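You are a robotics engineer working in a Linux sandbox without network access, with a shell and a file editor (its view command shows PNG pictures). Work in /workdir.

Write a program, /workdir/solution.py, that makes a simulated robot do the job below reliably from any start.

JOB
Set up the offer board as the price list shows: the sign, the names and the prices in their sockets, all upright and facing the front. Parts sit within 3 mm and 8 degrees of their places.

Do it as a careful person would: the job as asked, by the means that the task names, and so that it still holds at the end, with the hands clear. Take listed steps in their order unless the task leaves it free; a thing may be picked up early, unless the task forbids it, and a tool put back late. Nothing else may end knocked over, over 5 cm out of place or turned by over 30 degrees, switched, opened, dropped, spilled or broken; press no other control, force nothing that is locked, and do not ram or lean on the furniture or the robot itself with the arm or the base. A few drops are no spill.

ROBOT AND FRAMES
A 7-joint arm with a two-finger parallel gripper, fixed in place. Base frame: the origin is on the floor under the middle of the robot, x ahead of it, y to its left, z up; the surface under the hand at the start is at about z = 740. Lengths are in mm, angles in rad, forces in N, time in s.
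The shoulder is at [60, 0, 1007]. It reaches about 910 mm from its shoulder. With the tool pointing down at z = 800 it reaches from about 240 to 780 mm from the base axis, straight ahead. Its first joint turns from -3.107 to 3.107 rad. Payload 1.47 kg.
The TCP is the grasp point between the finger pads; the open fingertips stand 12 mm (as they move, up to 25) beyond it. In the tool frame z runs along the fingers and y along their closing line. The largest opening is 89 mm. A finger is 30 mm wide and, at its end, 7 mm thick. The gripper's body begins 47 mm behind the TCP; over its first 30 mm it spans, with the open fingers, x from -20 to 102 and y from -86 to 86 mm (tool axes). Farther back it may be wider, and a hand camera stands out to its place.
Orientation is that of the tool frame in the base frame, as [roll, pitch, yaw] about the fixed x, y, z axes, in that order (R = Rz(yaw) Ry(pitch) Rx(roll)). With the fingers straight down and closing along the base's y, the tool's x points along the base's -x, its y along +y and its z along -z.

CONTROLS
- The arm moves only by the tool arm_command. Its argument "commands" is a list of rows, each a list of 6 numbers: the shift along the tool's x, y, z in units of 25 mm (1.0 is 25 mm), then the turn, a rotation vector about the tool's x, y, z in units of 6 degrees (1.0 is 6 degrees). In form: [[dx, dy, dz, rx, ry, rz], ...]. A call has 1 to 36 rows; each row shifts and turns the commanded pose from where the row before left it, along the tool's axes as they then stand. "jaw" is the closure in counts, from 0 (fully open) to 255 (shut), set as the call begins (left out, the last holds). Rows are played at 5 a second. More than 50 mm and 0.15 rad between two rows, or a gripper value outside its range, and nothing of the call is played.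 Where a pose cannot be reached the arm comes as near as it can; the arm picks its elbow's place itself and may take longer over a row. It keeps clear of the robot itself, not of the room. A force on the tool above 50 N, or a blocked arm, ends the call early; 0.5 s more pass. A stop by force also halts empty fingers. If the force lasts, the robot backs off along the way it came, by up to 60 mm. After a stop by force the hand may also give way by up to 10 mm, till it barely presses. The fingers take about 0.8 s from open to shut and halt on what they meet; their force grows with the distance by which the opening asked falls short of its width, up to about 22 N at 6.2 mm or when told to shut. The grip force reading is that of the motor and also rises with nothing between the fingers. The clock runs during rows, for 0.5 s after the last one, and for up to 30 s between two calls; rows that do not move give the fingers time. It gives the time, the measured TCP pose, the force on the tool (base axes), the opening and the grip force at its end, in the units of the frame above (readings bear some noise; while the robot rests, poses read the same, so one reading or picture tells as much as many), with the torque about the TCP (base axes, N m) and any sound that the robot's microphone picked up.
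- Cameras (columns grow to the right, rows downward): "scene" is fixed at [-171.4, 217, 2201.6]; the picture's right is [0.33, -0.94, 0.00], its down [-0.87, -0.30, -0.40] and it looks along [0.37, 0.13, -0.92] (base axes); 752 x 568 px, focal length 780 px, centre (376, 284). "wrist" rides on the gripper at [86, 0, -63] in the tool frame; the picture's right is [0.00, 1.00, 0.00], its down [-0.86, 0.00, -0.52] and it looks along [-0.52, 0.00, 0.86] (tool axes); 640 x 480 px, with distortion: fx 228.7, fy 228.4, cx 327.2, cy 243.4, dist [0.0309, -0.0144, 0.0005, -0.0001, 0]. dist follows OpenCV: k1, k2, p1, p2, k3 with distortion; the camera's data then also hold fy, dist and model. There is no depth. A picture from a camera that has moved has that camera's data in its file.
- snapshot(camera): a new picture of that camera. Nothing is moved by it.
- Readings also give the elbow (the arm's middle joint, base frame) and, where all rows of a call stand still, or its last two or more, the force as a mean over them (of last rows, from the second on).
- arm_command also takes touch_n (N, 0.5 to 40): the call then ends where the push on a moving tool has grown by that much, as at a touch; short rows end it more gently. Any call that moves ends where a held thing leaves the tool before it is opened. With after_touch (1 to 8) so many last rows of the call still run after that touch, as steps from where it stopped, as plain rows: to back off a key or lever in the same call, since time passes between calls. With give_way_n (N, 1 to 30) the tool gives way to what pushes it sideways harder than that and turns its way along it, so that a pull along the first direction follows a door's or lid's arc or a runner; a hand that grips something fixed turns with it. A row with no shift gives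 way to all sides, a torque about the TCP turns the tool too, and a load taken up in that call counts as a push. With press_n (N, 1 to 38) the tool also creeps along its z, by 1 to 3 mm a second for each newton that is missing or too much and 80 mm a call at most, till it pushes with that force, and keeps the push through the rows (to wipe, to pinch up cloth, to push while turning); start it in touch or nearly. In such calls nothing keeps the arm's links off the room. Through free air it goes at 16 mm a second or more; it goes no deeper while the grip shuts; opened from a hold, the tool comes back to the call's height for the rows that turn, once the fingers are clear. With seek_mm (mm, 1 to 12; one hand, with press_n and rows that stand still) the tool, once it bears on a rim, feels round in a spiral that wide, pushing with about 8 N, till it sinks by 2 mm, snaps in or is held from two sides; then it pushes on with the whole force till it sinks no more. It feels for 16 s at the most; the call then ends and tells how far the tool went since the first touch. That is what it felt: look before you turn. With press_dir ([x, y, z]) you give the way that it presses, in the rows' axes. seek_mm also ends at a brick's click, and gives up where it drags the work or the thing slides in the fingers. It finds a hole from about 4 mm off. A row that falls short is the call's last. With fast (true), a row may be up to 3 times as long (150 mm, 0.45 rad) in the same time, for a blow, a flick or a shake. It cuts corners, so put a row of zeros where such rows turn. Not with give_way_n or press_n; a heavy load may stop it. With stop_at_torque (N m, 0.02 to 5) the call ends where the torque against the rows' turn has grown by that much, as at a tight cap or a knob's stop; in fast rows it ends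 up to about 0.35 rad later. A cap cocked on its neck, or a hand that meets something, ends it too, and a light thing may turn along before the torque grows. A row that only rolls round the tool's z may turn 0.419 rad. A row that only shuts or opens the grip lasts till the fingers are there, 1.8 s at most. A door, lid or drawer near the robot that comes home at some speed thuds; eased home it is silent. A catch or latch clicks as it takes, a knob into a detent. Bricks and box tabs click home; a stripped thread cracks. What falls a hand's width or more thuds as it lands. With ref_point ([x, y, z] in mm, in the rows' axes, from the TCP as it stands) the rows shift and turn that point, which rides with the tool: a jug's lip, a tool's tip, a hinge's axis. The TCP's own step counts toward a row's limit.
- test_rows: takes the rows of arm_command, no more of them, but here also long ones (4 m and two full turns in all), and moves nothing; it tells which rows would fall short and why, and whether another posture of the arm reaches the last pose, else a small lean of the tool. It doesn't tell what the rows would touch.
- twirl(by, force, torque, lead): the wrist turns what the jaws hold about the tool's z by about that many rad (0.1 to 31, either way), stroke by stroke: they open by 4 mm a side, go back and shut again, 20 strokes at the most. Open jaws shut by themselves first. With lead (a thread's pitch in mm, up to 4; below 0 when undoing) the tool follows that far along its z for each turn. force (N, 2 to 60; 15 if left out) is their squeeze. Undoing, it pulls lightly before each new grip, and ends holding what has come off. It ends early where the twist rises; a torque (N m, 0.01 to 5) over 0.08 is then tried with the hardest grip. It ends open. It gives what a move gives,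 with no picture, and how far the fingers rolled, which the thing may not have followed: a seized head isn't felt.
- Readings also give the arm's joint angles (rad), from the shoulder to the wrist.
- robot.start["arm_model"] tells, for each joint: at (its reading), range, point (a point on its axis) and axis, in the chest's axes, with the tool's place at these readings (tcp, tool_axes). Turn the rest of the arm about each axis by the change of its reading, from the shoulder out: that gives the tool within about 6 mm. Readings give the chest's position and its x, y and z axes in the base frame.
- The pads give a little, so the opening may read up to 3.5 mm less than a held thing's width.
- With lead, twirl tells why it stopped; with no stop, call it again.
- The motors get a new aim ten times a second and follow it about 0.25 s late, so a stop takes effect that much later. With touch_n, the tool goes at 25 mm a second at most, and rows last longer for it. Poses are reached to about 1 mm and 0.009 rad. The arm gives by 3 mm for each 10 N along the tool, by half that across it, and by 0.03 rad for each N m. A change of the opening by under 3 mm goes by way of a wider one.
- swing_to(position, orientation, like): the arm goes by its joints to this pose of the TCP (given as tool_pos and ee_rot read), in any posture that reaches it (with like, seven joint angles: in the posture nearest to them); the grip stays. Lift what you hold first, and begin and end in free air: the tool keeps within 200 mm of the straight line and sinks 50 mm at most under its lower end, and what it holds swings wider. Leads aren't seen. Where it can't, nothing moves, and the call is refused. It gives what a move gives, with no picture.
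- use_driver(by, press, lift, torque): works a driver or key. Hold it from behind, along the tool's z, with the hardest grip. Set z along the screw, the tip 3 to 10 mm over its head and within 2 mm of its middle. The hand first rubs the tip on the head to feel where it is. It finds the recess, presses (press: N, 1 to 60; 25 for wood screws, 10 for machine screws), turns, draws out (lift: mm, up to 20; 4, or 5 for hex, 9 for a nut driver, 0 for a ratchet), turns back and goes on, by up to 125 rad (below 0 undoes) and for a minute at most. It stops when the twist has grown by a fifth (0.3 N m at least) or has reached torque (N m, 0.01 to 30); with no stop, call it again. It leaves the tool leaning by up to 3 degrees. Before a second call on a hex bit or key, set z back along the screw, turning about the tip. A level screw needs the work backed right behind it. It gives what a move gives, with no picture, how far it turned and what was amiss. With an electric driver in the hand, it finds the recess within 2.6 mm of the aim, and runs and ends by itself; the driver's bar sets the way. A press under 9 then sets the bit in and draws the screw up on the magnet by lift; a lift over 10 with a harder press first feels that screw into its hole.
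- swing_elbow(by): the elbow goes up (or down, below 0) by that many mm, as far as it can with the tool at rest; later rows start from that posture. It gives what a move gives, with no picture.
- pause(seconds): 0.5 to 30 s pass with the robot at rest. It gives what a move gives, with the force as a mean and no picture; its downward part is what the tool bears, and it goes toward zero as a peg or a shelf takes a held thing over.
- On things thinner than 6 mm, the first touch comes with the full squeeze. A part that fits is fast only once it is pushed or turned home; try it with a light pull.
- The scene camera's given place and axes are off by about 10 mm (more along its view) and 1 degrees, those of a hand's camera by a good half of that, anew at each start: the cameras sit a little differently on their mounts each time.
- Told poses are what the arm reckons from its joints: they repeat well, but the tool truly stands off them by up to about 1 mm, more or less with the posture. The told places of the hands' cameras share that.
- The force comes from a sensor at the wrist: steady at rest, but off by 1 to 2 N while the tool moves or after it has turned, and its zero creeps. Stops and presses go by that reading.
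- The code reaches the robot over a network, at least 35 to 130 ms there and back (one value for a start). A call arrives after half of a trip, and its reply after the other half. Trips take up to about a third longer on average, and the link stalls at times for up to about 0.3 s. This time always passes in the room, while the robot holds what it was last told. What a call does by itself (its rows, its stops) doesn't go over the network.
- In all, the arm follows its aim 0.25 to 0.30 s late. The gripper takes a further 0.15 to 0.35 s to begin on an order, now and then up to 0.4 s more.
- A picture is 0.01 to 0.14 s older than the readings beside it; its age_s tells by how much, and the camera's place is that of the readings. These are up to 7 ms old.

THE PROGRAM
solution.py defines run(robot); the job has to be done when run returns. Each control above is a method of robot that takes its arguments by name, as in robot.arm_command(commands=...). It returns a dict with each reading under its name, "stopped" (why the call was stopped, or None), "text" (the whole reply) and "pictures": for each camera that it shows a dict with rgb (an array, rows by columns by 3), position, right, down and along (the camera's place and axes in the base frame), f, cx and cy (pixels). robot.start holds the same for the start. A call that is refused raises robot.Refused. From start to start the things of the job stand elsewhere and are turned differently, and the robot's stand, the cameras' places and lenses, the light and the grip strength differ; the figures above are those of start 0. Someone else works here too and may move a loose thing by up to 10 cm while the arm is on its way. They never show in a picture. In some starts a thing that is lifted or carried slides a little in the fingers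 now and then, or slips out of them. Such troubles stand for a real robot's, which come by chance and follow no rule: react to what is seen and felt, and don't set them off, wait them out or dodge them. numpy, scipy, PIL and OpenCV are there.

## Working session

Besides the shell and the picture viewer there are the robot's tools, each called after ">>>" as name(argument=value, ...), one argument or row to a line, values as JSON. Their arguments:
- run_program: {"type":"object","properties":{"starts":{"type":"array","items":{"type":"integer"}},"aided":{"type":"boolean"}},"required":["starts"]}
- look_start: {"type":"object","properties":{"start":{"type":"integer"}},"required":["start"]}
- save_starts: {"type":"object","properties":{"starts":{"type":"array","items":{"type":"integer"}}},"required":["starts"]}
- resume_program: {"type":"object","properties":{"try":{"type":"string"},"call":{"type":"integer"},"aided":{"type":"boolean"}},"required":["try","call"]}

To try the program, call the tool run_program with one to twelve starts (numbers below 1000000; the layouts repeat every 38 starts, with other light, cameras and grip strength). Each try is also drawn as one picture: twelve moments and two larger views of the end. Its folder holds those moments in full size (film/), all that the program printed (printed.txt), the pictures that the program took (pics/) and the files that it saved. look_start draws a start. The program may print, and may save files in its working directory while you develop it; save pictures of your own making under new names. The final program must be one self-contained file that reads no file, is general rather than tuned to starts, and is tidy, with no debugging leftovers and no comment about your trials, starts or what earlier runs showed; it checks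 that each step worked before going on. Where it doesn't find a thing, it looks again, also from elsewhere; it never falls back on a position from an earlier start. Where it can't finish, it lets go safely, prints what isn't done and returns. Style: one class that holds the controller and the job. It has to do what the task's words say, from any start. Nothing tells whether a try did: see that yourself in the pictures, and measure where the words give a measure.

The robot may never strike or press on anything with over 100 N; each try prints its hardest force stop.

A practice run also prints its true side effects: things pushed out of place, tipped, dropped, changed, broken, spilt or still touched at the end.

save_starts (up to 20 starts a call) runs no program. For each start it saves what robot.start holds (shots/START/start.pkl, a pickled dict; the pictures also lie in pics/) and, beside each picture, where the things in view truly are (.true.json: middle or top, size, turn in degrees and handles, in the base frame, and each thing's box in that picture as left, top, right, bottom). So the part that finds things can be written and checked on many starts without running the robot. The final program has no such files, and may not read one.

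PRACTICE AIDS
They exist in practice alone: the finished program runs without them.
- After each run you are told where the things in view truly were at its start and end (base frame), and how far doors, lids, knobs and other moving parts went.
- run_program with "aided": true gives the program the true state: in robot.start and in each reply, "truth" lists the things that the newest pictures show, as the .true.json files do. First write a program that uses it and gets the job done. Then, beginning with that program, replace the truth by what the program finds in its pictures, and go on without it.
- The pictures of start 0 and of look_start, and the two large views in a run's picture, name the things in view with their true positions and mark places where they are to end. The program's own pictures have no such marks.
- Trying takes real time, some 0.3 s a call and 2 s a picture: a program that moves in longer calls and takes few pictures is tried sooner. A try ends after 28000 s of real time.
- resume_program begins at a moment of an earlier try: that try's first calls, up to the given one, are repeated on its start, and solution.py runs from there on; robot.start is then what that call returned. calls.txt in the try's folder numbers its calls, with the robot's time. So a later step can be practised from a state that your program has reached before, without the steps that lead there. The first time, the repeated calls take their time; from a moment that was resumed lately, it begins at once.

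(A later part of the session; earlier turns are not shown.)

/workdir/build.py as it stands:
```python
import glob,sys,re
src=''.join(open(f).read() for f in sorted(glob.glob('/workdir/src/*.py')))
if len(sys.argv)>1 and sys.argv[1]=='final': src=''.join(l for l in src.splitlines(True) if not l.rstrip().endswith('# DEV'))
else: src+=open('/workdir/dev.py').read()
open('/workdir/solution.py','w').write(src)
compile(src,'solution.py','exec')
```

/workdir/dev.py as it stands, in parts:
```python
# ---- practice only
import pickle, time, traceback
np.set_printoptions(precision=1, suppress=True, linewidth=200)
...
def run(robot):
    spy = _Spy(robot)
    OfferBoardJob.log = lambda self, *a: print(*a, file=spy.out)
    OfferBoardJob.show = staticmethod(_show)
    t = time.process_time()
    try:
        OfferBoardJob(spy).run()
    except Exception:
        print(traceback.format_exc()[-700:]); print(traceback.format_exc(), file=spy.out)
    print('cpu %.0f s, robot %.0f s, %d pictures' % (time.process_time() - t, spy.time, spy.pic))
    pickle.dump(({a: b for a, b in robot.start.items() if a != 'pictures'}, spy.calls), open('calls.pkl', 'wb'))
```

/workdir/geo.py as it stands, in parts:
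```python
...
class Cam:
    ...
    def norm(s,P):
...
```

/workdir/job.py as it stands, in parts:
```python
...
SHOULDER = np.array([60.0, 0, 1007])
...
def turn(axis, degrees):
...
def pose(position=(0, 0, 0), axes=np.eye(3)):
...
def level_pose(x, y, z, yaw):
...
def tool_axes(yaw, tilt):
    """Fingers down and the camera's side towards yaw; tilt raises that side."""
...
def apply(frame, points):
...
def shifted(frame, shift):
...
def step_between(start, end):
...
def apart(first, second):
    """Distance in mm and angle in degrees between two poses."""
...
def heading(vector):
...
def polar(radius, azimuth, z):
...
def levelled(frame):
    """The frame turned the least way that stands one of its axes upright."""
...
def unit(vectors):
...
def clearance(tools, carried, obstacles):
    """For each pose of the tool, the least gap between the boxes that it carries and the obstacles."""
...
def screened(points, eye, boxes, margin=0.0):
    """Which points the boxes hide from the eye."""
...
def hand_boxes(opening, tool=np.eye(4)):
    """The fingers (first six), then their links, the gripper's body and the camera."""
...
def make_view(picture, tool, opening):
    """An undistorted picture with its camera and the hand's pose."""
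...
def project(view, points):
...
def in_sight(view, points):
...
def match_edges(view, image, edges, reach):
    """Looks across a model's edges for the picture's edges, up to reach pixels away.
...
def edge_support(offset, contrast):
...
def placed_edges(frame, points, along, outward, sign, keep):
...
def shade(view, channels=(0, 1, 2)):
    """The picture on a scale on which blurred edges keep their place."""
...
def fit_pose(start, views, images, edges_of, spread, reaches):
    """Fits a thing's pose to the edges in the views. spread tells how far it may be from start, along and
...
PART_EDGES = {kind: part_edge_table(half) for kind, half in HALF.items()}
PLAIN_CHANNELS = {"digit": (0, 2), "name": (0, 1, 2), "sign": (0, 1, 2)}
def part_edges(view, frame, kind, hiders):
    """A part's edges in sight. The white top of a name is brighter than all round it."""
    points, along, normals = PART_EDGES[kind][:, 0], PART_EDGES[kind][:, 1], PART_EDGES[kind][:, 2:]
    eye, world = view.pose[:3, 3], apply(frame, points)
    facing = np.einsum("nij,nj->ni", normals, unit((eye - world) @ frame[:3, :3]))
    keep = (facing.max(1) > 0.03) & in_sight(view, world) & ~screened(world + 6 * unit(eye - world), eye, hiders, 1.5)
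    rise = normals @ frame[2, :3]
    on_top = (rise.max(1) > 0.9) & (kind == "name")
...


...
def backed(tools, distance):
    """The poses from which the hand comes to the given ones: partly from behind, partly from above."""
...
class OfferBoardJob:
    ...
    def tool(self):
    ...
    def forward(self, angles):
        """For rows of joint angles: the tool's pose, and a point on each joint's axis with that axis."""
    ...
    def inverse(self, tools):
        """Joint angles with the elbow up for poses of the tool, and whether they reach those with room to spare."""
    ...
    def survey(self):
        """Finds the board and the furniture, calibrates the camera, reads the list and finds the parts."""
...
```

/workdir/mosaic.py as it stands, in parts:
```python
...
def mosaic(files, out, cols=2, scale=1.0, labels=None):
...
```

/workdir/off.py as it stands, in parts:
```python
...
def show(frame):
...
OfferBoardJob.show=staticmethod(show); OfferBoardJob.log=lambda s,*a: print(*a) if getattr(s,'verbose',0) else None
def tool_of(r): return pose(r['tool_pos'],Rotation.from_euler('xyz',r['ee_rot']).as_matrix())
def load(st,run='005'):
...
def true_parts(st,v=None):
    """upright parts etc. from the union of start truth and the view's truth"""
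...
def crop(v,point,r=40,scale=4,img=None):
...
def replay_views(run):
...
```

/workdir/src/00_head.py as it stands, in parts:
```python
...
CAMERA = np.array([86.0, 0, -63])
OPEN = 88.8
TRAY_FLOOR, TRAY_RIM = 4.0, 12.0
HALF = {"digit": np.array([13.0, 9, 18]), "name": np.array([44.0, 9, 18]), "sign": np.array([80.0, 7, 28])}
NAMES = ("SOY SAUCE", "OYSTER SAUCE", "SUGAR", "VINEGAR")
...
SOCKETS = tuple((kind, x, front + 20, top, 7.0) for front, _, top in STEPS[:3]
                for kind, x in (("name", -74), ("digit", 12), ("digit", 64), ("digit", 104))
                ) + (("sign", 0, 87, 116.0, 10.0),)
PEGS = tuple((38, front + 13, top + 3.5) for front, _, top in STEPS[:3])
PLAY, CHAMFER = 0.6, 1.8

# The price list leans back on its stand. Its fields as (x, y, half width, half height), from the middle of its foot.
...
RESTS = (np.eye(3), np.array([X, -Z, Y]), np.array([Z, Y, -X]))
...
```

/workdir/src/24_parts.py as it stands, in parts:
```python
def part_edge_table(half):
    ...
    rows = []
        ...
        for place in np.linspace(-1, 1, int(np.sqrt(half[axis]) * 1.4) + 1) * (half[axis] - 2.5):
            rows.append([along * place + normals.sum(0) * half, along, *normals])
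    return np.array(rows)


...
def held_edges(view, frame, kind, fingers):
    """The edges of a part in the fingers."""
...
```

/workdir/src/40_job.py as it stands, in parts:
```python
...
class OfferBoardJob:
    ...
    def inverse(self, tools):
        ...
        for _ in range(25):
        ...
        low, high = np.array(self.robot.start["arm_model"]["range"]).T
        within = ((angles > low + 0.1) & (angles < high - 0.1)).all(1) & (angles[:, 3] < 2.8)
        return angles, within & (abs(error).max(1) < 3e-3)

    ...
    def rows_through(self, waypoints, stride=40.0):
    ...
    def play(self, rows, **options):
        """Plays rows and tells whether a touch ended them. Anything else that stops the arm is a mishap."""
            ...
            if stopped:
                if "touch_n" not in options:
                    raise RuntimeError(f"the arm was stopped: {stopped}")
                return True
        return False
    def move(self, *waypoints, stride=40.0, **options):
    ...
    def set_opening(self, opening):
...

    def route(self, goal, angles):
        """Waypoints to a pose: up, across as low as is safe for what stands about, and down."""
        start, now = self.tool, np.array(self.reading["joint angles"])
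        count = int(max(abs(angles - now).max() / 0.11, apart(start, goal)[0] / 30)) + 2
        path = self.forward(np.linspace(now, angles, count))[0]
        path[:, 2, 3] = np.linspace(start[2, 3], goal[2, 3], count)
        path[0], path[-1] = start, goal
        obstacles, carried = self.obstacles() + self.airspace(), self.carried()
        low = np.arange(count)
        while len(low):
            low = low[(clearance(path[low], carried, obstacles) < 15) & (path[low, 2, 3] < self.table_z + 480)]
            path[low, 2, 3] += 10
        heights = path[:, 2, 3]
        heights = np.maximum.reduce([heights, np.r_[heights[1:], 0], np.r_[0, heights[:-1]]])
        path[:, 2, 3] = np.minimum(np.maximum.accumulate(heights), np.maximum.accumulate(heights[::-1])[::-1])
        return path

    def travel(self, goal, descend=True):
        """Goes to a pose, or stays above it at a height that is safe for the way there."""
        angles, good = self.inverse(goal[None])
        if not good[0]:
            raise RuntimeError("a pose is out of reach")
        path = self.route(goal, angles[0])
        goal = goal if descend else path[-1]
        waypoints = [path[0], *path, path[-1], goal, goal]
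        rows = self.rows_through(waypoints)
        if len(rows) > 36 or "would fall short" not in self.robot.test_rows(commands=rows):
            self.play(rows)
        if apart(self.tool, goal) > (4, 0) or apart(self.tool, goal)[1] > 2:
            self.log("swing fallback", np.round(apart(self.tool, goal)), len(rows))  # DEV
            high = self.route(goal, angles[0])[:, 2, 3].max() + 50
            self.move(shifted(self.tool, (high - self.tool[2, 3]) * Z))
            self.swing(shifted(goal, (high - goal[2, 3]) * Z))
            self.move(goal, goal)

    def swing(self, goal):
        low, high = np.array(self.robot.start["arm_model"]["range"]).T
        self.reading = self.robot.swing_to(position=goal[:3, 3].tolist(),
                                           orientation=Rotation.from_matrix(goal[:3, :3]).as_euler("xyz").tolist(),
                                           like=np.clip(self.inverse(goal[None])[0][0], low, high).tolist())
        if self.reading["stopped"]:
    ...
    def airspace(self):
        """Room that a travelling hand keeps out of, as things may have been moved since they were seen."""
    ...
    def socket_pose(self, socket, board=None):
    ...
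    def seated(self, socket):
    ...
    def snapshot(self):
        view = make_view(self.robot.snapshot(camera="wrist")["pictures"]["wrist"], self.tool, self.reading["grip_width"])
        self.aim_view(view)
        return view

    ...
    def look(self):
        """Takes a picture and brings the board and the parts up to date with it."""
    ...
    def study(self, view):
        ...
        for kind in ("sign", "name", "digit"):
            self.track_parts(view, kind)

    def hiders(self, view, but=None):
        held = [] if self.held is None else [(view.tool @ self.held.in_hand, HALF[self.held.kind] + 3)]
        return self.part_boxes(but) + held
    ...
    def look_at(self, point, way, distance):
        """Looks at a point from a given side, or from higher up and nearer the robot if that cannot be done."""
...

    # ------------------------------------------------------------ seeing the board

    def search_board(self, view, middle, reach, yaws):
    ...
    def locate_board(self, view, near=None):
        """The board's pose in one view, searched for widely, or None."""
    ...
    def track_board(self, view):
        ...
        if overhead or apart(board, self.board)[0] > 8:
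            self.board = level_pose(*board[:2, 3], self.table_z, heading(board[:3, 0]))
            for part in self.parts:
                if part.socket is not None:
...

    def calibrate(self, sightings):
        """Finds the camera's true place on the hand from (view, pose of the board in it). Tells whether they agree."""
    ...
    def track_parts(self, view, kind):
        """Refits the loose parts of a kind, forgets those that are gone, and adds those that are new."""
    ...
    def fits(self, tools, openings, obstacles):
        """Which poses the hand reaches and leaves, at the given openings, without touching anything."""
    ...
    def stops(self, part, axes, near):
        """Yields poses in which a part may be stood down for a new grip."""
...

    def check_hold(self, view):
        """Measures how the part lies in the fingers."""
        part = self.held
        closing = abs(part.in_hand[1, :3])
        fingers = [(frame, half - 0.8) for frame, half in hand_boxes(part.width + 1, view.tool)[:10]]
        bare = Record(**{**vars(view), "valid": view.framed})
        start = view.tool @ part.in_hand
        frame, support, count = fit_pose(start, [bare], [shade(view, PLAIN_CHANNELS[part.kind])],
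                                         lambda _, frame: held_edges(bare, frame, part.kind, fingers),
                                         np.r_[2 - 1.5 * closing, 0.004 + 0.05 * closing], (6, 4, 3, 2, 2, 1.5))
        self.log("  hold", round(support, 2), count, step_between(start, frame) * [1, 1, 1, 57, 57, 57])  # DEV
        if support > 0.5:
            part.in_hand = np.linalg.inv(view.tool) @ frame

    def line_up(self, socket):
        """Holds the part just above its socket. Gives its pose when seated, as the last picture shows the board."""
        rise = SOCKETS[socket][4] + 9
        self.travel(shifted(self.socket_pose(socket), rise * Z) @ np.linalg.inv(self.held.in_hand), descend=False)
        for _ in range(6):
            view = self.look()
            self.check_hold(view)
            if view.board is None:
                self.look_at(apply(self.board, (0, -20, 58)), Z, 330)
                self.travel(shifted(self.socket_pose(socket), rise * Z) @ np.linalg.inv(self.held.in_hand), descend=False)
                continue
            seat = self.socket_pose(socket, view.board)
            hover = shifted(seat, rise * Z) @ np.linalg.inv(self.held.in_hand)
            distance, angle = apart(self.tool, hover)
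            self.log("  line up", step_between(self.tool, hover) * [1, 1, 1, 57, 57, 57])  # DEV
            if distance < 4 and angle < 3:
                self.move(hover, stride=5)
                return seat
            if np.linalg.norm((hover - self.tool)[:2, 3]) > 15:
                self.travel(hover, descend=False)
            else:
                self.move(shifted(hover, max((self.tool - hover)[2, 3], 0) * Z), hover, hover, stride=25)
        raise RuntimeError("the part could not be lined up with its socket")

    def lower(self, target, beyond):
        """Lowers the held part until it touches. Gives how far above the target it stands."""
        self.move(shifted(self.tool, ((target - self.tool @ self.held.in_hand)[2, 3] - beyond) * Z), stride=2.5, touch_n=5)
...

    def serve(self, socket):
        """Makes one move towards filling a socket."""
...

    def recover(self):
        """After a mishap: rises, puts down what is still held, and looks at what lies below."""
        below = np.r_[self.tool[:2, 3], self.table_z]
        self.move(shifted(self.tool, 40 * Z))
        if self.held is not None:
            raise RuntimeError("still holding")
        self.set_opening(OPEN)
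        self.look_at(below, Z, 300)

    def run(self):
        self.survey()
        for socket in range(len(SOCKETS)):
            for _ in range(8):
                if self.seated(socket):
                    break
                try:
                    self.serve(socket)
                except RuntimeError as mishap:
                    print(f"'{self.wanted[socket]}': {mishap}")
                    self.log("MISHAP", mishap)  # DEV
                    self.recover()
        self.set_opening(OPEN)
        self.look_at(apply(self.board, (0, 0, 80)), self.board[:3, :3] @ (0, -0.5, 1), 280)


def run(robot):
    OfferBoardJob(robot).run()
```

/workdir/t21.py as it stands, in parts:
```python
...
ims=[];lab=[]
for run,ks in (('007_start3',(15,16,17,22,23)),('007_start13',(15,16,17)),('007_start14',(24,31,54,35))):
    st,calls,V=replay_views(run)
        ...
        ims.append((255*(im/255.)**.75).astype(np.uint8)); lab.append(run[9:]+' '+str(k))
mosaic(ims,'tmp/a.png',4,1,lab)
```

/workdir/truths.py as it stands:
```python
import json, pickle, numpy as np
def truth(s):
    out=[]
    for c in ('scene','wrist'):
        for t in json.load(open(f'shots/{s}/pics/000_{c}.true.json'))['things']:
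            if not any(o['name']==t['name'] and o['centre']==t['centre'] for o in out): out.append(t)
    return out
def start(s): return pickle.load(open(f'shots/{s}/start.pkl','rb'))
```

```bash
cd /workdir
cat >> off.py <<'E'
class Replay:
    class Refused(Exception): pass
    def __init__(s, run):
        s.start, s.calls = pickle.load(open(f'/workdir/runs/{run}/calls.pkl','rb')); s.i = 0
    def __getattr__(s, name):
        def call(**k):
            n, kk, r = s.calls[s.i]; s.i += 1
            assert n == name, (n, name, s.i)
            if name == 'snapshot':
                r = {**r, 'pictures': {c: {**p, 'rgb': cv2.imdecode(p['rgb'], 1)} for c, p in r['pictures'].items()}}
            return r
        return call
E
cat > t22.py <<'E'
from off import *
for run in ('007_start3','007_start13','007_start14'):
    J=OfferBoardJob(Replay(run))
    try: J.survey()
    except AssertionError as e: print(e)
    pickle.dump((J.mount,J.table_z),open(f'tmp/mount_{run}.pkl','wb')); print(step_between(np.eye(4),J.mount)*[1,1,1,57,57,57],J.table_z)
E
python t22.py
cat > t23.py <<'E'
from off import *
import job
GR={('007_start3',12):(-2.6,25.8),}
def held_edges2(view, frame, kind, fingers, shrink, interior):
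    points, along, normals = PART_EDGES[kind][:, 0], PART_EDGES[kind][:, 1], PART_EDGES[kind][:, 2:]
    points=points-shrink*normals.sum(1)
    eye, world = view.pose[:3, 3], apply(frame, points)
    facing = np.einsum("nij,nj->ni", normals, unit((eye - world) @ frame[:3, :3]))
    keep = (facing.max(1) > 0.03) & in_sight(view, world) & ~screened(world, eye, fingers)
    if not interior: keep&=facing.min(1)<0.1
    return placed_edges(frame, points, along, normals.sum(1), np.zeros(len(points)), keep)
D=[]
for run in ('007_start3','007_start13','007_start14'):
    st,calls,V=replay_views(run); mount,_=pickle.load(open(f'tmp/mount_{run}.pkl','rb'))
    for k,v in enumerate(V):
        if v is None or v.opening>30: continue
        for p in [p for p in true_parts(0,v) if np.linalg.norm(p.pose[:3,3]-v.tool[:3,3])<45]:
            v.pose=v.told@mount; h=np.linalg.inv(v.tool)@p.pose
            if p.tilt>5:
                if abs(v.tool[2,0])<.1: continue
                h[:3,:3]=np.round(h[:3,:3])
            else:
                ax=np.abs(h[1,:3]).argmax(); c=h[:3,:3][:,2].copy(); c[1]=0; c=unit(c); a=np.zeros((3,3)); a[:,2]=c; a[:,ax]=Y*np.sign(h[1,ax])
                a[:,1-ax]=np.cross(a[:,1],a[:,2]) if ax==1 else np.cross(a[:,2],a[:,0]); h[:3,:3]=a
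            D.append((run,k,v,p,h))
for shrink,interior in ((0,1),(.25,1),(.25,0),(.5,0)):
    R=[]
    for run,k,v,p,h in D:
        closing=abs(h[1,:3]); fingers=[(frame, half - 0.8) for frame, half in hand_boxes(v.opening + 1, v.tool)[:10]]
        start=v.tool@h
        f,s,n=fit_pose(start,[v],[shade(v,PLAIN_CHANNELS[p.kind])],lambda _,fr: held_edges2(v,fr,p.kind,fingers,shrink,interior),np.r_[3-2.5*closing,0.002+0.003*closing],(4,3,2,2,1.5))
        e=(np.linalg.inv(v.tool)@f-h)[:3,3]; R.append([*e,apart(start,f)[1],s,p.kind=='digit'])
        if shrink==.25 and not interior: print(run,k,p.label,e,round(apart(start,f)[1],1),round(s,2),n)
    R=np.array(R)
    for d in (1,0): print(shrink,interior,d,R[R[:,5]==d].mean(0),R[R[:,5]==d].std(0))
E
python t23.py
```

```text
[-0.7  -1.71  3.16  0.2  -0.11 -0.24] 740.3530100363629
[ 2.98 -0.36  3.08 -0.38  0.41 -0.06] 740.6467291675156
[-2.71  1.55  1.23  0.05  0.11  0.14] 740.0756453623236
0 1 1 [-2.08 -0.42  1.48  0.25  0.84  1.  ] [0.86 0.73 0.54 0.18 0.11 0.  ]
0 1 0 [-0.83  0.55  0.91  0.18  0.88  0.  ] [0.54 0.9  0.55 0.12 0.05 0.  ]
0.25 1 1 [-0.61 -0.43  0.08  0.25  0.87  1.  ] [0.75 0.78 0.44 0.19 0.09 0.  ]
0.25 1 0 [ 0.06  0.51 -0.12  0.26  0.9   0.  ] [0.52 0.89 0.53 0.13 0.04 0.  ]
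007_start3 12 SUGAR [ 0.31  0.58 -0.61] 0.0 0.89 42
007_start3 13 SUGAR [ 0.47  0.91 -0.34] 0.1 0.9 42
007_start3 15 3 [-0.75 -1.35  0.46] 0.1 0.88 34
007_start3 16 3 [-0.97 -0.67 -0.36] 0.0 0.93 34
007_start3 17 3 [-1.15 -0.72  0.15] 0.0 0.94 34
007_start3 18 3 [-1.57 -1.02  0.67] 0.0 0.93 34
007_start3 22 6 [-0.58 -1.15  0.47] 0.0 0.89 34
007_start3 23 6 [-1.26 -0.76 -0.12] 0.0 0.86 34
007_start3 24 6 [-1.46 -0.54  0.04] 0.0 0.92 34
007_start3 25 6 [-1.4  -1.13  0.47] 0.0 0.85 34
007_start3 26 6 [-0.76 -0.79  0.19] 0.0 0.85 34
007_start3 27 6 [-0.6  -1.32  0.04] 0.0 0.86 34
007_start3 28 6 [-1.18 -0.77  0.33] 0.0 0.83 34
007_start3 29 6 [-1.33 -0.43 -0.12] 0.0 0.87 34
007_start3 30 6 [-0.98 -0.11 -0.19] 0.0 0.47 34
007_start13 12 SUGAR [ 0.17  0.34 -0.4 ] 0.2 0.84 42
007_start13 13 SUGAR [ 0.56  0.82 -1.32] 0.3 0.92 42
007_start13 15 3 [-1.11  0.75 -0.28] 0.2 0.88 34
007_start13 16 3 [-1.73  0.26 -0.01] 0.0 0.93 34
007_start13 17 3 [-0.98 -0.22  0.01] 0.1 0.97 34
007_start13 18 3 [-0.69  0.2   0.49] 0.0 0.97 34
007_start13 19 3 [-1.19  0.17 -0.09] 0.1 0.98 34
007_start13 20 3 [-0.69  0.47  0.18] 0.1 1.0 34
007_start13 21 3 [-0.82  0.38  0.86] 0.2 0.94 34
007_start13 22 3 [-1.04  0.53  0.58] 0.0 0.98 34
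007_start13 23 3 [-0.7  0.3 -0.5] 0.1 0.97 34
007_start14 14 SUGAR [-0.41  1.19  0.76] 0.1 0.85 42
007_start14 15 SUGAR [-0.2   0.81  0.2 ] 0.2 0.91 42
007_start14 16 SUGAR [-0.4   1.34  0.47] 0.1 0.85 42
007_start14 17 SUGAR [-0.76  0.85  0.43] 0.3 0.91 42
007_start14 18 SUGAR [-0.06  1.09  0.42] 0.1 0.85 42
007_start14 19 SUGAR [-0.56  1.03  0.16] 0.3 0.92 42
007_start14 24 3 [-0.49  0.47 -0.33] 0.1 0.83 34
007_start14 25 3 [ 0.13  0.95 -0.16] 0.0 0.89 34
007_start14 30 6 [-1.55  0.69  0.14] 0.0 0.88 34
007_start14 31 6 [-0.27  0.68 -0.94] 0.1 0.74 34
007_start14 32 6 [ 0.3   1.21 -0.58] 0.0 0.73 34
007_start14 33 6 [-1.    0.45 -0.1 ] 0.1 0.85 34
007_start14 35 0 [-1.    0.22  0.84] 0.0 0.94 24
007_start14 39 0 [-0.16 -1.05  0.05] 0.1 0.91 34
007_start14 40 0 [-1.53 -0.72 -0.07] 0.0 0.77 34
007_start14 41 0 [ 2.93 -1.2  -1.29] 0.1 0.72 34
007_start14 42 0 [ 1.48 -1.27 -1.05] 0.1 0.8 34
007_start14 44 OYSTER SAUCE [ 0.82 -1.49 -0.58] 0.2 0.91 42
007_start14 45 OYSTER SAUCE [ 0.8  -1.27 -0.34] 0.2 0.97 42
007_start14 48 5 [ 0.3  -1.34  0.1 ] 0.1 0.61 34
007_start14 49 5 [ 0.25 -1.05  0.66] 0.1 0.91 34
007_start14 50 5 [ 0.48 -1.12  0.41] 0.1 0.91 34
007_start14 51 5 [-0.46 -1.28  0.07] 0.1 0.88 34
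007_start14 52 5 [-0.01 -1.06  0.61] 0.1 0.89 34
007_start14 53 5 [ 0.53 -1.14  0.1 ] 0.1 0.92 34
007_start14 54 5 [-0.04 -1.44  0.82] 0.0 0.8 34
007_start14 55 5 [ 0.73 -0.99 -0.34] 0.1 0.91 34
007_start14 56 5 [-0.67 -1.12 -0.07] 0.0 0.88 34
0.25 0 1 [-0.55 -0.43  0.05  0.06  0.87  1.  ] [0.89 0.77 0.48 0.04 0.1  0.  ]
0.25 0 0 [ 0.06  0.52 -0.1   0.18  0.89  0.  ] [0.52 0.89 0.57 0.11 0.04 0.  ]
0.5 0 1 [ 0.96 -0.45 -1.36  0.06  0.87  1.  ] [0.86 0.8  0.51 0.05 0.09 0.  ]
0.5 0 0 [ 0.91  0.48 -1.08  0.31  0.85  0.  ] [0.51 0.86 0.54 0.11 0.03 0.  ]
```

```bash
cd /workdir && cat > t24.py <<'E'
from off import *
J=OfferBoardJob(Replay('007_start0'))
a=np.tile([0,.3,0,1.7,0,1.1,0],(16,1)).astype(float); a[:,3]=np.linspace(-.05,1.45,16)
T,P,W=J.forward(a)
print(np.c_[a[:,3],np.linalg.norm(P[:,5]-SHOULDER,axis=1)].T)
print(P[0]); print(T[0])
for z in (760,790,860,900,950,1000,1100,1200):
    out=[]
    for yaw,tilt in ((0,0),(0,30),(180,0),(180,-30)):
        r=np.arange(100,900,10); tools=pose(np.array([polar(x,0,z) for x in r]),tool_axes(yaw,tilt)); ang,g=J.inverse(tools)
        out.append((r[g].min(),r[g].max(),ang[g][-1,3].round(2)) if g.any() else None)
    print(z,[o and tuple(map(float,o)) for o in out])
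for n,k,r in J.robot.calls:
    if n=='test_rows' and 'would fall short' in r: print(r['text'])
E
python t24.py
```

```text
[[ -0.05   0.05   0.15   0.25   0.35   0.45   0.55   0.65   0.75   0.85   0.95   1.05   1.15   1.25   1.35   1.45]
 [632.54 638.94 643.75 646.96 648.57 648.57 646.96 643.75 638.93 632.53 624.56 615.04 604.   591.47 577.46 562.03]]
[[  60.     -0.1  1007.  ]
 [  60.     -0.1  1007.  ]
 [ 146.6    -0.09 1286.88]
 [ 196.73   -0.05 1271.38]
 [ 206.33   -0.07 1622.38]
 [ 206.33   -0.07 1622.38]
 [ 284.34   -0.11 1717.81]]
[[  -0.22   -0.      0.98  430.5 ]
 [  -0.     -1.     -0.     -0.09]
 [   0.98   -0.      0.22 1750.63]
 [   0.      0.      0.      1.  ]]
760 [(320.0, 720.0, 0.64), (420.0, 830.0, 0.63), None, None]
790 [(320.0, 720.0, 0.63), (430.0, 830.0, 0.69), None, None]
860 [(300.0, 710.0, 0.7), (430.0, 830.0, 0.7), None, None]
900 [(280.0, 710.0, 0.4), (420.0, 830.0, 0.63), None, None]
950 [(230.0, 690.0, 0.68), (400.0, 820.0, 0.69), None, None]
1000 [(100.0, 680.0, 0.4), (370.0, 810.0, 0.66), None, None]
1100 [(100.0, 630.0, 0.4), (100.0, 780.0, 0.4), None, None]
1200 [(100.0, 550.0, 0.56), (100.0, 720.0, 0.58), None, None]
would fall short: row 10, 11 (row 10: the arm is stretched; short by 7.0 mm and 0.035 rad; another posture of the arm reaches the last pose)
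```

```bash
cd /workdir && python - <<'E'
import re
def sub(f,a,b):
    s=open(f).read(); assert s.count(a)==1,(f,a,s.count(a)); open(f,'w').write(s.replace(a,b))
def between(f,a,b,new):
    s=open(f).read(); i=s.index(a); j=s.index(b,i); open(f,'w').write(s[:i]+new+s[j:])
sub('src/00_head.py','PLAY, CHAMFER = 0.6, 1.8','PLAY, CHAMFER = 0.6, 1.8\nROUNDING = 0.3')
sub('src/24_parts.py','normals.sum(0) * half, along','normals.sum(0) * (half - ROUNDING), along')
J='src/40_job.py'
sub(J,'& (angles[:, 3] < 2.8)\n','& (angles[:, 3] > STRETCHED) & (angles[:, 3] < FOLDED)\n')
sub('src/00_head.py','OPEN = 88.8\n','OPEN = 88.8\nSTRETCHED, FOLDED = 0.55, 2.8\n')
between(J,'    def route(self','    def swing(self','''    def route(self, goal, angles):
        """Waypoints to a pose: up, across as low as is safe for what stands about, and down, all within easy reach."""
        start, now = self.tool, np.array(self.reading["joint angles"])
        count = int(max(abs(angles - now).max() / 0.11, apart(start, goal)[0] / 30)) + 2
        path = self.forward(np.linspace(now, angles, count))[0]
        path[:, 2, 3] = np.linspace(start[2, 3], goal[2, 3], count)
        path[0], path[-1] = start, goal
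        obstacles, carried = self.obstacles() + self.airspace(), self.carried()
        for _ in range(15):
            low = np.arange(count)
            while len(low):
                low = low[(clearance(path[low], carried, obstacles) < 15) & (path[low, 2, 3] < self.table_z + 480)]
                path[low, 2, 3] += 10
            heights = path[:, 2, 3]
            path[:, 2, 3] = np.minimum(np.maximum.accumulate(heights), np.maximum.accumulate(heights[::-1])[::-1])
            elbow = self.inverse(path)[0][:, 3]
            outward = 1.0 * (elbow > FOLDED + 0.05) - (elbow < STRETCHED + 0.15)
            if not outward.any():
                break
            path[:, :3, 3] += 12 * outward[:, None] * unit((path[:, :3, 3] - SHOULDER) * (1, 1, 0))
        heights = path[:, 2, 3].copy()
        path[:, 2, 3] = np.maximum.reduce([heights, np.r_[heights[1:], 0].clip(None, heights + 12), np.r_[0, heights[:-1]].clip(None, heights + 12)])
        return path

    def travel(self, goal, descend=True):
        """Goes to a pose, or stays above it at a height that is safe for the way there."""
        angles, good = self.inverse(goal[None])
        if not good[0]:
            raise RuntimeError("a pose is out of reach")
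        for attempt in range(3):
            path = self.route(goal, angles[0])
            end = goal if descend else path[-1]
            rows = self.rows_through([path[0], *path, path[-1], end, end])
            while rows and "would fall short" not in self.robot.test_rows(commands=rows[:36]):
                self.play(rows[:36])
                rows = rows[36:]
            if not rows:
                return
            self.log("UNTANGLE", attempt)  # DEV
            if attempt == 0:
                self.reading = self.robot.swing_elbow(by=150)
            else:
                azimuth = heading(self.tool[:3, 3] - SHOULDER)
                self.move(path[0], pose(polar(430, azimuth, self.table_z + 420), self.tool[:3, :3]))
                self.swing(pose(polar(430, azimuth, self.table_z + 420), tool_axes(azimuth, 0)))
        raise RuntimeError("there is no way to a pose")

''')
between(J,'    def check_hold(self','    def serve(self','''    def check_hold(self, view):
        """Measures how the part lies in the fingers: it may have slid down or turned between the pads."""
        part, image = self.held, shade(view, PLAIN_CHANNELS[self.held.kind])
        closing, pads = abs(part.in_hand[1, :3]), pose(15 * Z)
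        fingers = [(frame, half - 0.8) for frame, half in hand_boxes(part.width + 1, view.tool)[:10]]
        bare = Record(**{**vars(view), "valid": view.framed})
        spread = np.r_[1 - 0.5 * closing, 0.002 + HALF[part.kind].max() / 2500 * closing]
        best = 0.55
        for slide, angle in itertools.product((0, 3, 6, 10, 15), (0, -8, 8, -18, 18)):
            turned = pads @ pose(axes=turn(Y, angle)) @ np.linalg.inv(pads) @ part.in_hand
            start = view.tool @ shifted(turned, -slide * view.tool[2, :3] * (1, 0, 1))
            frame, support, count = fit_pose(start, [bare], [image], lambda _, frame: held_edges(bare, frame, part.kind, fingers),
                                             spread, (4, 3, 2, 1.5))
            merit = support - 0.004 * slide - 0.008 * abs(angle)
            if merit > best and count > 12:
                best, in_hand = merit, np.linalg.inv(view.tool) @ frame
        if best > 0.55:
            self.log("  hold", round(best, 2), (in_hand - part.in_hand)[:3, 3], round(apart(in_hand, part.in_hand)[1], 1))  # DEV
            part.in_hand = in_hand
        else:  # DEV
            self.log("  hold UNSEEN")  # DEV

    def holding(self, frame, rise=0.0):
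        """The tool's pose that holds the part so far above a pose."""
        return shifted(frame, rise * Z) @ np.linalg.inv(self.held.in_hand)

    def height_over(self, target):
        return (self.tool @ self.held.in_hand - target)[2, 3]

    def line_up(self, socket):
        """Holds the part above its socket. Gives its pose when seated, as the last picture shows the board."""
        for _ in range(4):
            self.travel(self.holding(self.socket_pose(socket), 70), descend=False)
            view = self.look()
            self.check_hold(view)
            if view.board is None:
                view = self.overview()
                self.travel(self.holding(self.socket_pose(socket), 70), descend=False)
            seat = self.socket_pose(socket, view.board)
            if not self.fits(self.holding(seat)[None], np.array([self.held.width + 3]), self.obstacles())[0]:
                raise RuntimeError("the part cannot be set in as it is held")
            self.log("  line up", step_between(self.tool, self.holding(seat)) * [1, 1, 1, 57, 57, 57])  # DEV
            if np.linalg.norm((self.holding(seat) - self.tool)[:2, 3]) < 40:
                return seat
        raise RuntimeError("the part could not be lined up with its socket")

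    def lower(self, target, rim):
        """Lowers the held part onto a target, the last of the way by touch."""
        above = self.holding(target, max(self.height_over(target), rim + 22))
        self.move(above, self.holding(target, rim + 22), stride=20)
        if not self.move(self.holding(target, rim + 5), stride=5, touch_n=5):
            self.move(self.holding(target, -5), stride=2.5, touch_n=5)
        self.log("  lowered", round(self.height_over(target), 1), step_between(self.holding(target), self.tool)[:2])  # DEV

    def release(self):
        part, self.held = self.held, None
        part.pose, part.distance = levelled(self.tool @ part.in_hand), 300
        self.parts.append(part)
        self.set_opening(part.width + 8)
        self.move(backed(self.tool, 30), backed(self.tool, 70), stride=15)
        return part

    def insert(self, socket):
        """Sets the held part into its socket. If it bears on the rim, the hand feels round for the opening."""
        depth = SOCKETS[socket][4]
        for _ in range(3):
            seat = self.line_up(socket)
            self.lower(seat, depth)
            if 2 < self.height_over(seat) < depth + 8:
                self.play([[0.0] * 6] * 2, press_n=10, seek_mm=4, press_dir=(-self.tool[2, :3]).tolist())
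                self.check_hold(self.snapshot())
                self.log("  sought", round(self.height_over(seat), 1), step_between(self.holding(seat), self.tool)[:2], self.reading["stopped"][:70])  # DEV
            if self.height_over(seat) < 3:
                part = self.release()
                part.socket, part.pose = socket, self.socket_pose(socket)
                self.look()
                return
            self.move(shifted(self.tool, 15 * Z), stride=12)
        raise RuntimeError("the part does not go into its socket")

    def stand_down(self, target):
        """Stands the held part on the table or in a tray."""
        self.travel(self.holding(target, 25), descend=False)
        self.check_hold(self.look())
        self.lower(target, 0)
        self.release()

    def put_down(self):
        """Stands the held part on a free place, whichever way up the grip allows."""
        part = self.held
        for axes in (RESTS[0], RESTS[2], RESTS[2].T, RESTS[1].T, RESTS[1]):
            for stop in self.stops(part, axes, self.tool[:3, 3]):
                if self.fits(self.holding(stop)[None], np.array([part.width + 8]), self.obstacles())[0]:
                    return self.stand_down(stop)
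        raise RuntimeError("there is no place to put the part down")

''')
sub(J,'''                if "touch_n" not in options:
''','''                if not options.keys() & {"touch_n", "seek_mm"}:
''')
sub(J,'''    # ------------------------------------------------------------ seeing the board
''','''    def overview(self):
        """A view of the whole board, which is searched for anew if it is not where it was."""
        for aside in (0, 0.5, -0.5):
            view = self.look_at(apply(self.board, (0, -20, 58)), self.board[:3, :3] @ (aside, -0.3, 1), 300 + 200 * abs(aside))
            if view.board is None:
                view.board = self.locate_board(view)
                self.move_board(self.board if view.board is None else view.board)
            if view.board is not None:
                return view
        raise RuntimeError("the offer board is lost from sight")

    # ------------------------------------------------------------ seeing the board
''')
between(J,'''            self.board = level_pose(*board[:2, 3], self.table_z, heading(board[:3, 0]))
''','    def calibrate(self','''            self.move_board(board)
        return board

    def move_board(self, board):
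        self.board = level_pose(*board[:2, 3], self.table_z, heading(board[:3, 0]))
        for part in self.parts:
            if part.socket is not None:
                part.pose = self.socket_pose(part.socket)

''')
sub(J,'''                    self.track_parts(view, kind)

    def calibrate_on''','''                    self.track_parts(view, kind)
        self.views = []

    def calibrate_on''')
between(J,'    def recover(self','def run(robot)','''    def recover(self):
        """After a mishap: rises, puts down what is still held, and looks at what lies below."""
        below = np.r_[self.tool[:2, 3], self.table_z]
        self.move(shifted(self.tool, 40 * Z))
        if self.held is not None:
            self.put_down()
        self.set_opening(OPEN)
        self.look_at(below, Z, 300)

    def run(self):
        self.survey()
        for socket in range(len(SOCKETS)):
            for _ in range(6):
                if self.seated(socket):
                    break
                try:
                    self.serve(socket)
                except (RuntimeError, self.robot.Refused) as mishap:
                    print(f"'{self.wanted[socket]}': {mishap}")
                    self.log("MISHAP", mishap, self.show(self.tool))  # DEV
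                    if "was found" in str(mishap):  # DEV
                        break  # DEV
                    self.recover()
        self.set_opening(OPEN)
        self.overview()
        self.look_at(apply(self.board, (0, 0, 80)), self.board[:3, :3] @ (0, -1, 1), 260)


''')
sub(J,'''        view = make_view(self.robot.snapshot(camera="wrist")["pictures"]["wrist"], self.tool, self.reading["grip_width"])
''','''        view = make_view(self.robot.snapshot(camera="wrist")["pictures"]["wrist"], self.tool, self.reading["grip_width"])
        self.keep_state()  # DEV
''')
sub('dev.py','''    t = time.process_time()
''','''    states = [None]
    def keep(self):
        states.append(copy.deepcopy({k: v for k, v in vars(self).items() if k not in ('robot', 'views', 'reading')}))
    OfferBoardJob.keep_state = keep
    t = time.process_time()
''')
sub('dev.py','import pickle, time','import copy, pickle, time')
open('dev.py','a').write("    pickle.dump(states, open('states.pkl', 'wb'))\n")
sub('off.py',"def tool_of(r)","OfferBoardJob.keep_state=lambda s: None\ndef tool_of(r)")
E
cat > t26.py <<'E'
exec(open('t23.py').read().split('for shrink,interior in')[0])
rng=np.random.default_rng(0); R=[]
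J=OfferBoardJob(types.SimpleNamespace(start=None))
t=time.process_time()
for run,k,v,p,h in D:
  for slide,rot in ((0,0),(4,0),(9,0),(0,10),(3,-15)):
    g=pose(15*Z)@pose(axes=turn(Y,rot))@pose(-15*Z)@shifted(h,-slide*Z+X*rng.normal(0,1))
    J.held=Record(kind=p.kind,in_hand=g,width=round(v.opening)); J.check_hold(v)
    e=(J.held.in_hand-h)[:3,3]; R.append([slide,rot,p.kind=='digit',e[0],e[2],apart(J.held.in_hand,h)[1]])
    if not rot and (abs(e[[0,2]]).max()>2 or R[-1][-1]>3): print(run,k,p.label,slide,rot,e,R[-1][-1])
R=np.array(R); print((time.process_time()-t)/len(R))
for key in np.unique(R[:,:3],axis=0):
    m=(R[:,:3]==key).all(1); print(key,R[m,3:].mean(0),R[m,3:].std(0),abs(R[m,3:]).max(0))
E
python t26.py
```

```text
007_start3 23 6 0 0 [ 0.05 -0.85 -0.95] 6.366091845694385
007_start3 30 6 4 0 [ 0.68  0.   -4.  ] 3.77342144070646e-18
007_start3 30 6 9 0 [ 1.  0. -9.] 3.77342144070646e-18
007_start14 35 0 9 0 [ 4.97 -0.71 -3.83] 0.027709651308321284
007_start14 41 0 0 0 [ 0.96 -1.08 -0.12] 8.451407498388427
007_start14 41 0 4 0 [ 1.02 -1.07 -0.19] 8.452355379940201
007_start14 41 0 9 0 [ 0.62 -1.05  0.18] 8.486708914456631
007_start14 48 5 4 0 [-1.25 -1.29  2.56] 0.12094893550302184
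007_start14 50 5 4 0 [-0.67 -1.1   0.74] 8.205864442636887
0.37249565775555554
[0. 0. 0.] [ 0.24 -0.32  0.36] [0.49 0.49 0.15] [0.97 1.53 0.67]
[0. 0. 1.] [-0.25 -0.18  0.75] [0.64 0.43 1.54] [1.48 1.04 8.45]
[ 0. 10.  0.] [ 0.28 -0.4   0.42] [0.49 0.52 0.16] [1.07 1.51 0.7 ]
[ 0. 10.  1.] [-0.15  0.09  2.29] [0.81 0.64 3.08] [ 1.71  2.01 10.27]
[  3. -15.   0.] [ 0.35 -0.59  0.67] [0.48 0.59 0.52] [1.19 1.61 1.8 ]
[  3. -15.   1.] [-0.33 -0.19  3.  ] [0.73 1.   3.09] [ 1.69  3.4  15.  ]
[4. 0. 0.] [ 0.27 -0.35  0.37] [0.46 0.47 0.16] [0.98 1.54 0.68]
[4. 0. 1.] [-0.29 -0.26  0.75] [0.63 0.89 1.72] [1.78 4.   8.45]
[9. 0. 0.] [ 0.25 -0.33  0.31] [0.48 0.52 0.18] [0.92 1.61 0.66]
[9. 0. 1.] [-0.23 -0.36  0.71] [1.03 1.54 1.29] [4.97 9.   8.49]
```

```bash
cd /workdir && cat > t27.py <<'E'
exec(open('t23.py').read().split('for shrink,interior in')[0])
ims=[];lab=[]
for run,k,v,p,h in D:
    if (run[9:],k) in (('3',30),('3',23),('14',50),('14',48),('14',35),('14',31)):
        im,c=crop(v,apply(v.tool,(0,0,18)),56,4); im=(255*(im/255.)**.6).astype(np.uint8)
        fingers=[(frame, half - 0.8) for frame, half in hand_boxes(round(v.opening) + 1, v.tool)[:10]]
        closing=abs(h[1,:3]); img=shade(v,PLAIN_CHANNELS[p.kind])
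        f,s,n=fit_pose(v.tool@h,[v],[img],lambda _,fr: held_edges(v,fr,p.kind,fingers),np.r_[1-.5*closing,0.002+0.007*closing],(4,3,2,1.5))
        e=held_edges(v,f,p.kind,fingers); o,con,_=match_edges(v,img,e,1.5); sup=edge_support(o,con)
        for q,a,oo,cc in zip(project(v,e.points),sup,o,con):
            q=tuple(((q-c+.5)*4).astype(int)); cv2.circle(im,q,2,(0,int(255*a),int(255*(1-a))),-1)
            if a<.7: cv2.putText(im,'%.1f %.2f'%(oo,cc),q,0,.35,(255,255,255))
        ims.append(im); lab.append(run[9:]+' %d %.2f'%(k,s))
mosaic(ims,'tmp/a.png',3,1,lab)
E
python t27.py
```

```text
(no output)
```

View /workdir/tmp/a.png

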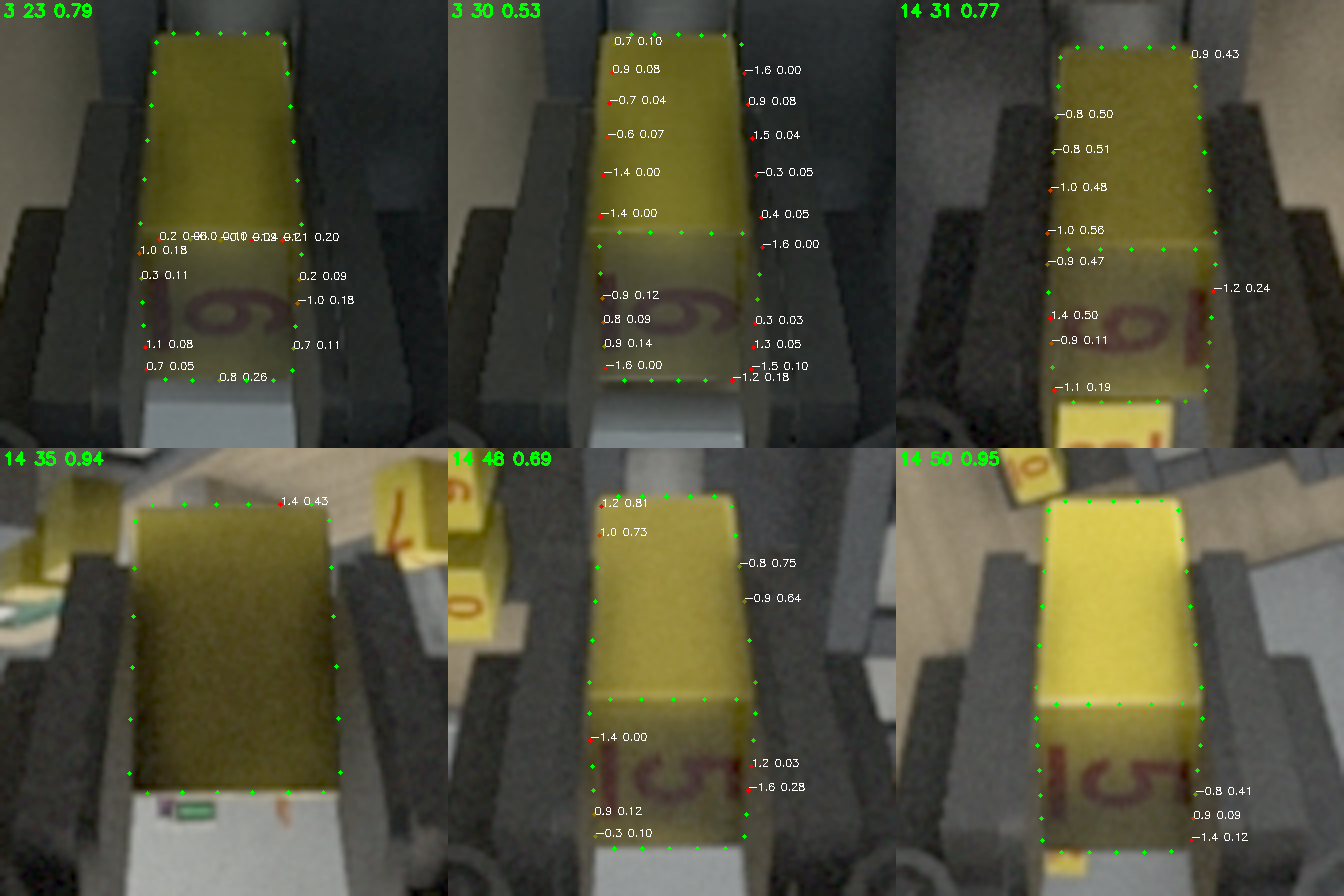

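```bash
cd /workdir && cat > ed.py <<'E'
def sub(f,a,b):
    s=open(f).read(); assert s.count(a)==1,(f,a,s.count(a)); open(f,'w').write(s.replace(a,b))
def between(f,a,b,new):
    s=open(f).read(); i=s.index(a); j=s.index(b,i); open(f,'w').write(s[:i]+new+s[j:])
J='src/40_job.py'
E
python - <<'E'
from ed import *
sub(J,'merit = support - 0.004 * slide - 0.008 * abs(angle)','merit = support - 0.003 * slide - 0.2 * (angle != 0) / (1 + (part.kind != "digit"))')
sub(J,'        best = 0.55\n','        best = 0.5\n')
sub(J,'        if best > 0.55:\n','        if best > 0.5:\n')
sub('t26.py','g=pose(15*Z)','h[1,3]=0; g=pose(15*Z)')
E
python t26.py; python t13.py 2>&1 | tail -16 | cut -c1-200; python build.py
```

```text
007_start14 35 0 9 0 [ 5.21 -0.15 -3.99] 0.010904857372473214
007_start14 41 0 0 0 [ 0.99 -0.78 -0.15] 8.442360869552651
007_start14 41 0 9 0 [ 0.64 -0.75  0.17] 8.515988373045923
0.3881283138703704
[0. 0. 0.] [ 0.25 -0.33  0.36] [0.49 0.49 0.15] [1.01 1.51 0.67]
[0. 0. 1.] [-0.27 -0.22  0.65] [0.62 0.39 1.27] [1.57 1.12 8.44]
[ 0. 10.  0.] [ 0.29 -0.39  0.39] [0.48 0.5  0.16] [1.02 1.52 0.7 ]
[ 0. 10.  1.] [0.16 0.93 7.14] [1.26 1.93 3.89] [ 3.74  9.83 11.48]
[  3. -15.   0.] [ 0.34 -0.52  0.57] [0.5  0.59 0.39] [1.25 1.61 1.76]
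[  3. -15.   1.] [-0.28  0.38  3.92] [0.91 1.89 4.52] [ 3.16 11.39 15.09]
[4. 0. 0.] [ 0.25 -0.33  0.38] [0.47 0.47 0.15] [1.02 1.54 0.69]
[4. 0. 1.] [-0.26 -0.22  0.42] [0.68 0.54 0.33] [1.82 1.67 1.4 ]
[9. 0. 0.] [ 0.26 -0.35  0.39] [0.5  0.54 0.17] [1.15 1.61 0.66]
[9. 0. 1.] [-0.22 -0.2   0.72] [1.05 0.78 1.29] [5.21 3.99 8.52]
14 survey 19 read 3 missing [] extra 2 wrong [] 4.2
14 mid 18 read 15 missing [] extra [('digit', None, '[345 762 750|yaw 92 up -0.00 1.00 0.00]', 1.1)] wrong [] 8.8
3 survey 15 read 4 missing ['SOY SAUCE', '7'] extra 0 wrong [] 3.3
3 mid 17 read 17 missing [] extra [] wrong [] 7.2
13 survey 17 read 0 missing [] extra 1 wrong [] 3.0
13 mid 17 read 15 missing [] extra [] wrong [] 5.8
15 survey 15 read 0 missing ['3'] extra 2 wrong [] 3.0
15 mid 17 read 16 missing [] extra [] wrong [] 6.5
21 survey 16 read 0 missing ['VINEGAR'] extra 1 wrong [] 3.4
21 mid 17 read 16 missing [] extra [] wrong [] 6.7
28 survey 17 read 1 missing [] extra 2 wrong [] 3.2
28 mid 17 read 16 missing [] extra [] wrong [] 6.1
32 survey 16 read 0 missing ['0'] extra 1 wrong [] 3.2
32 mid 17 read 16 missing [] extra [] wrong [] 6.0
37 survey 17 read 2 missing [] extra 1 wrong [] 3.1
37 mid 17 read 17 missing [] extra [] wrong [] 5.0
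```

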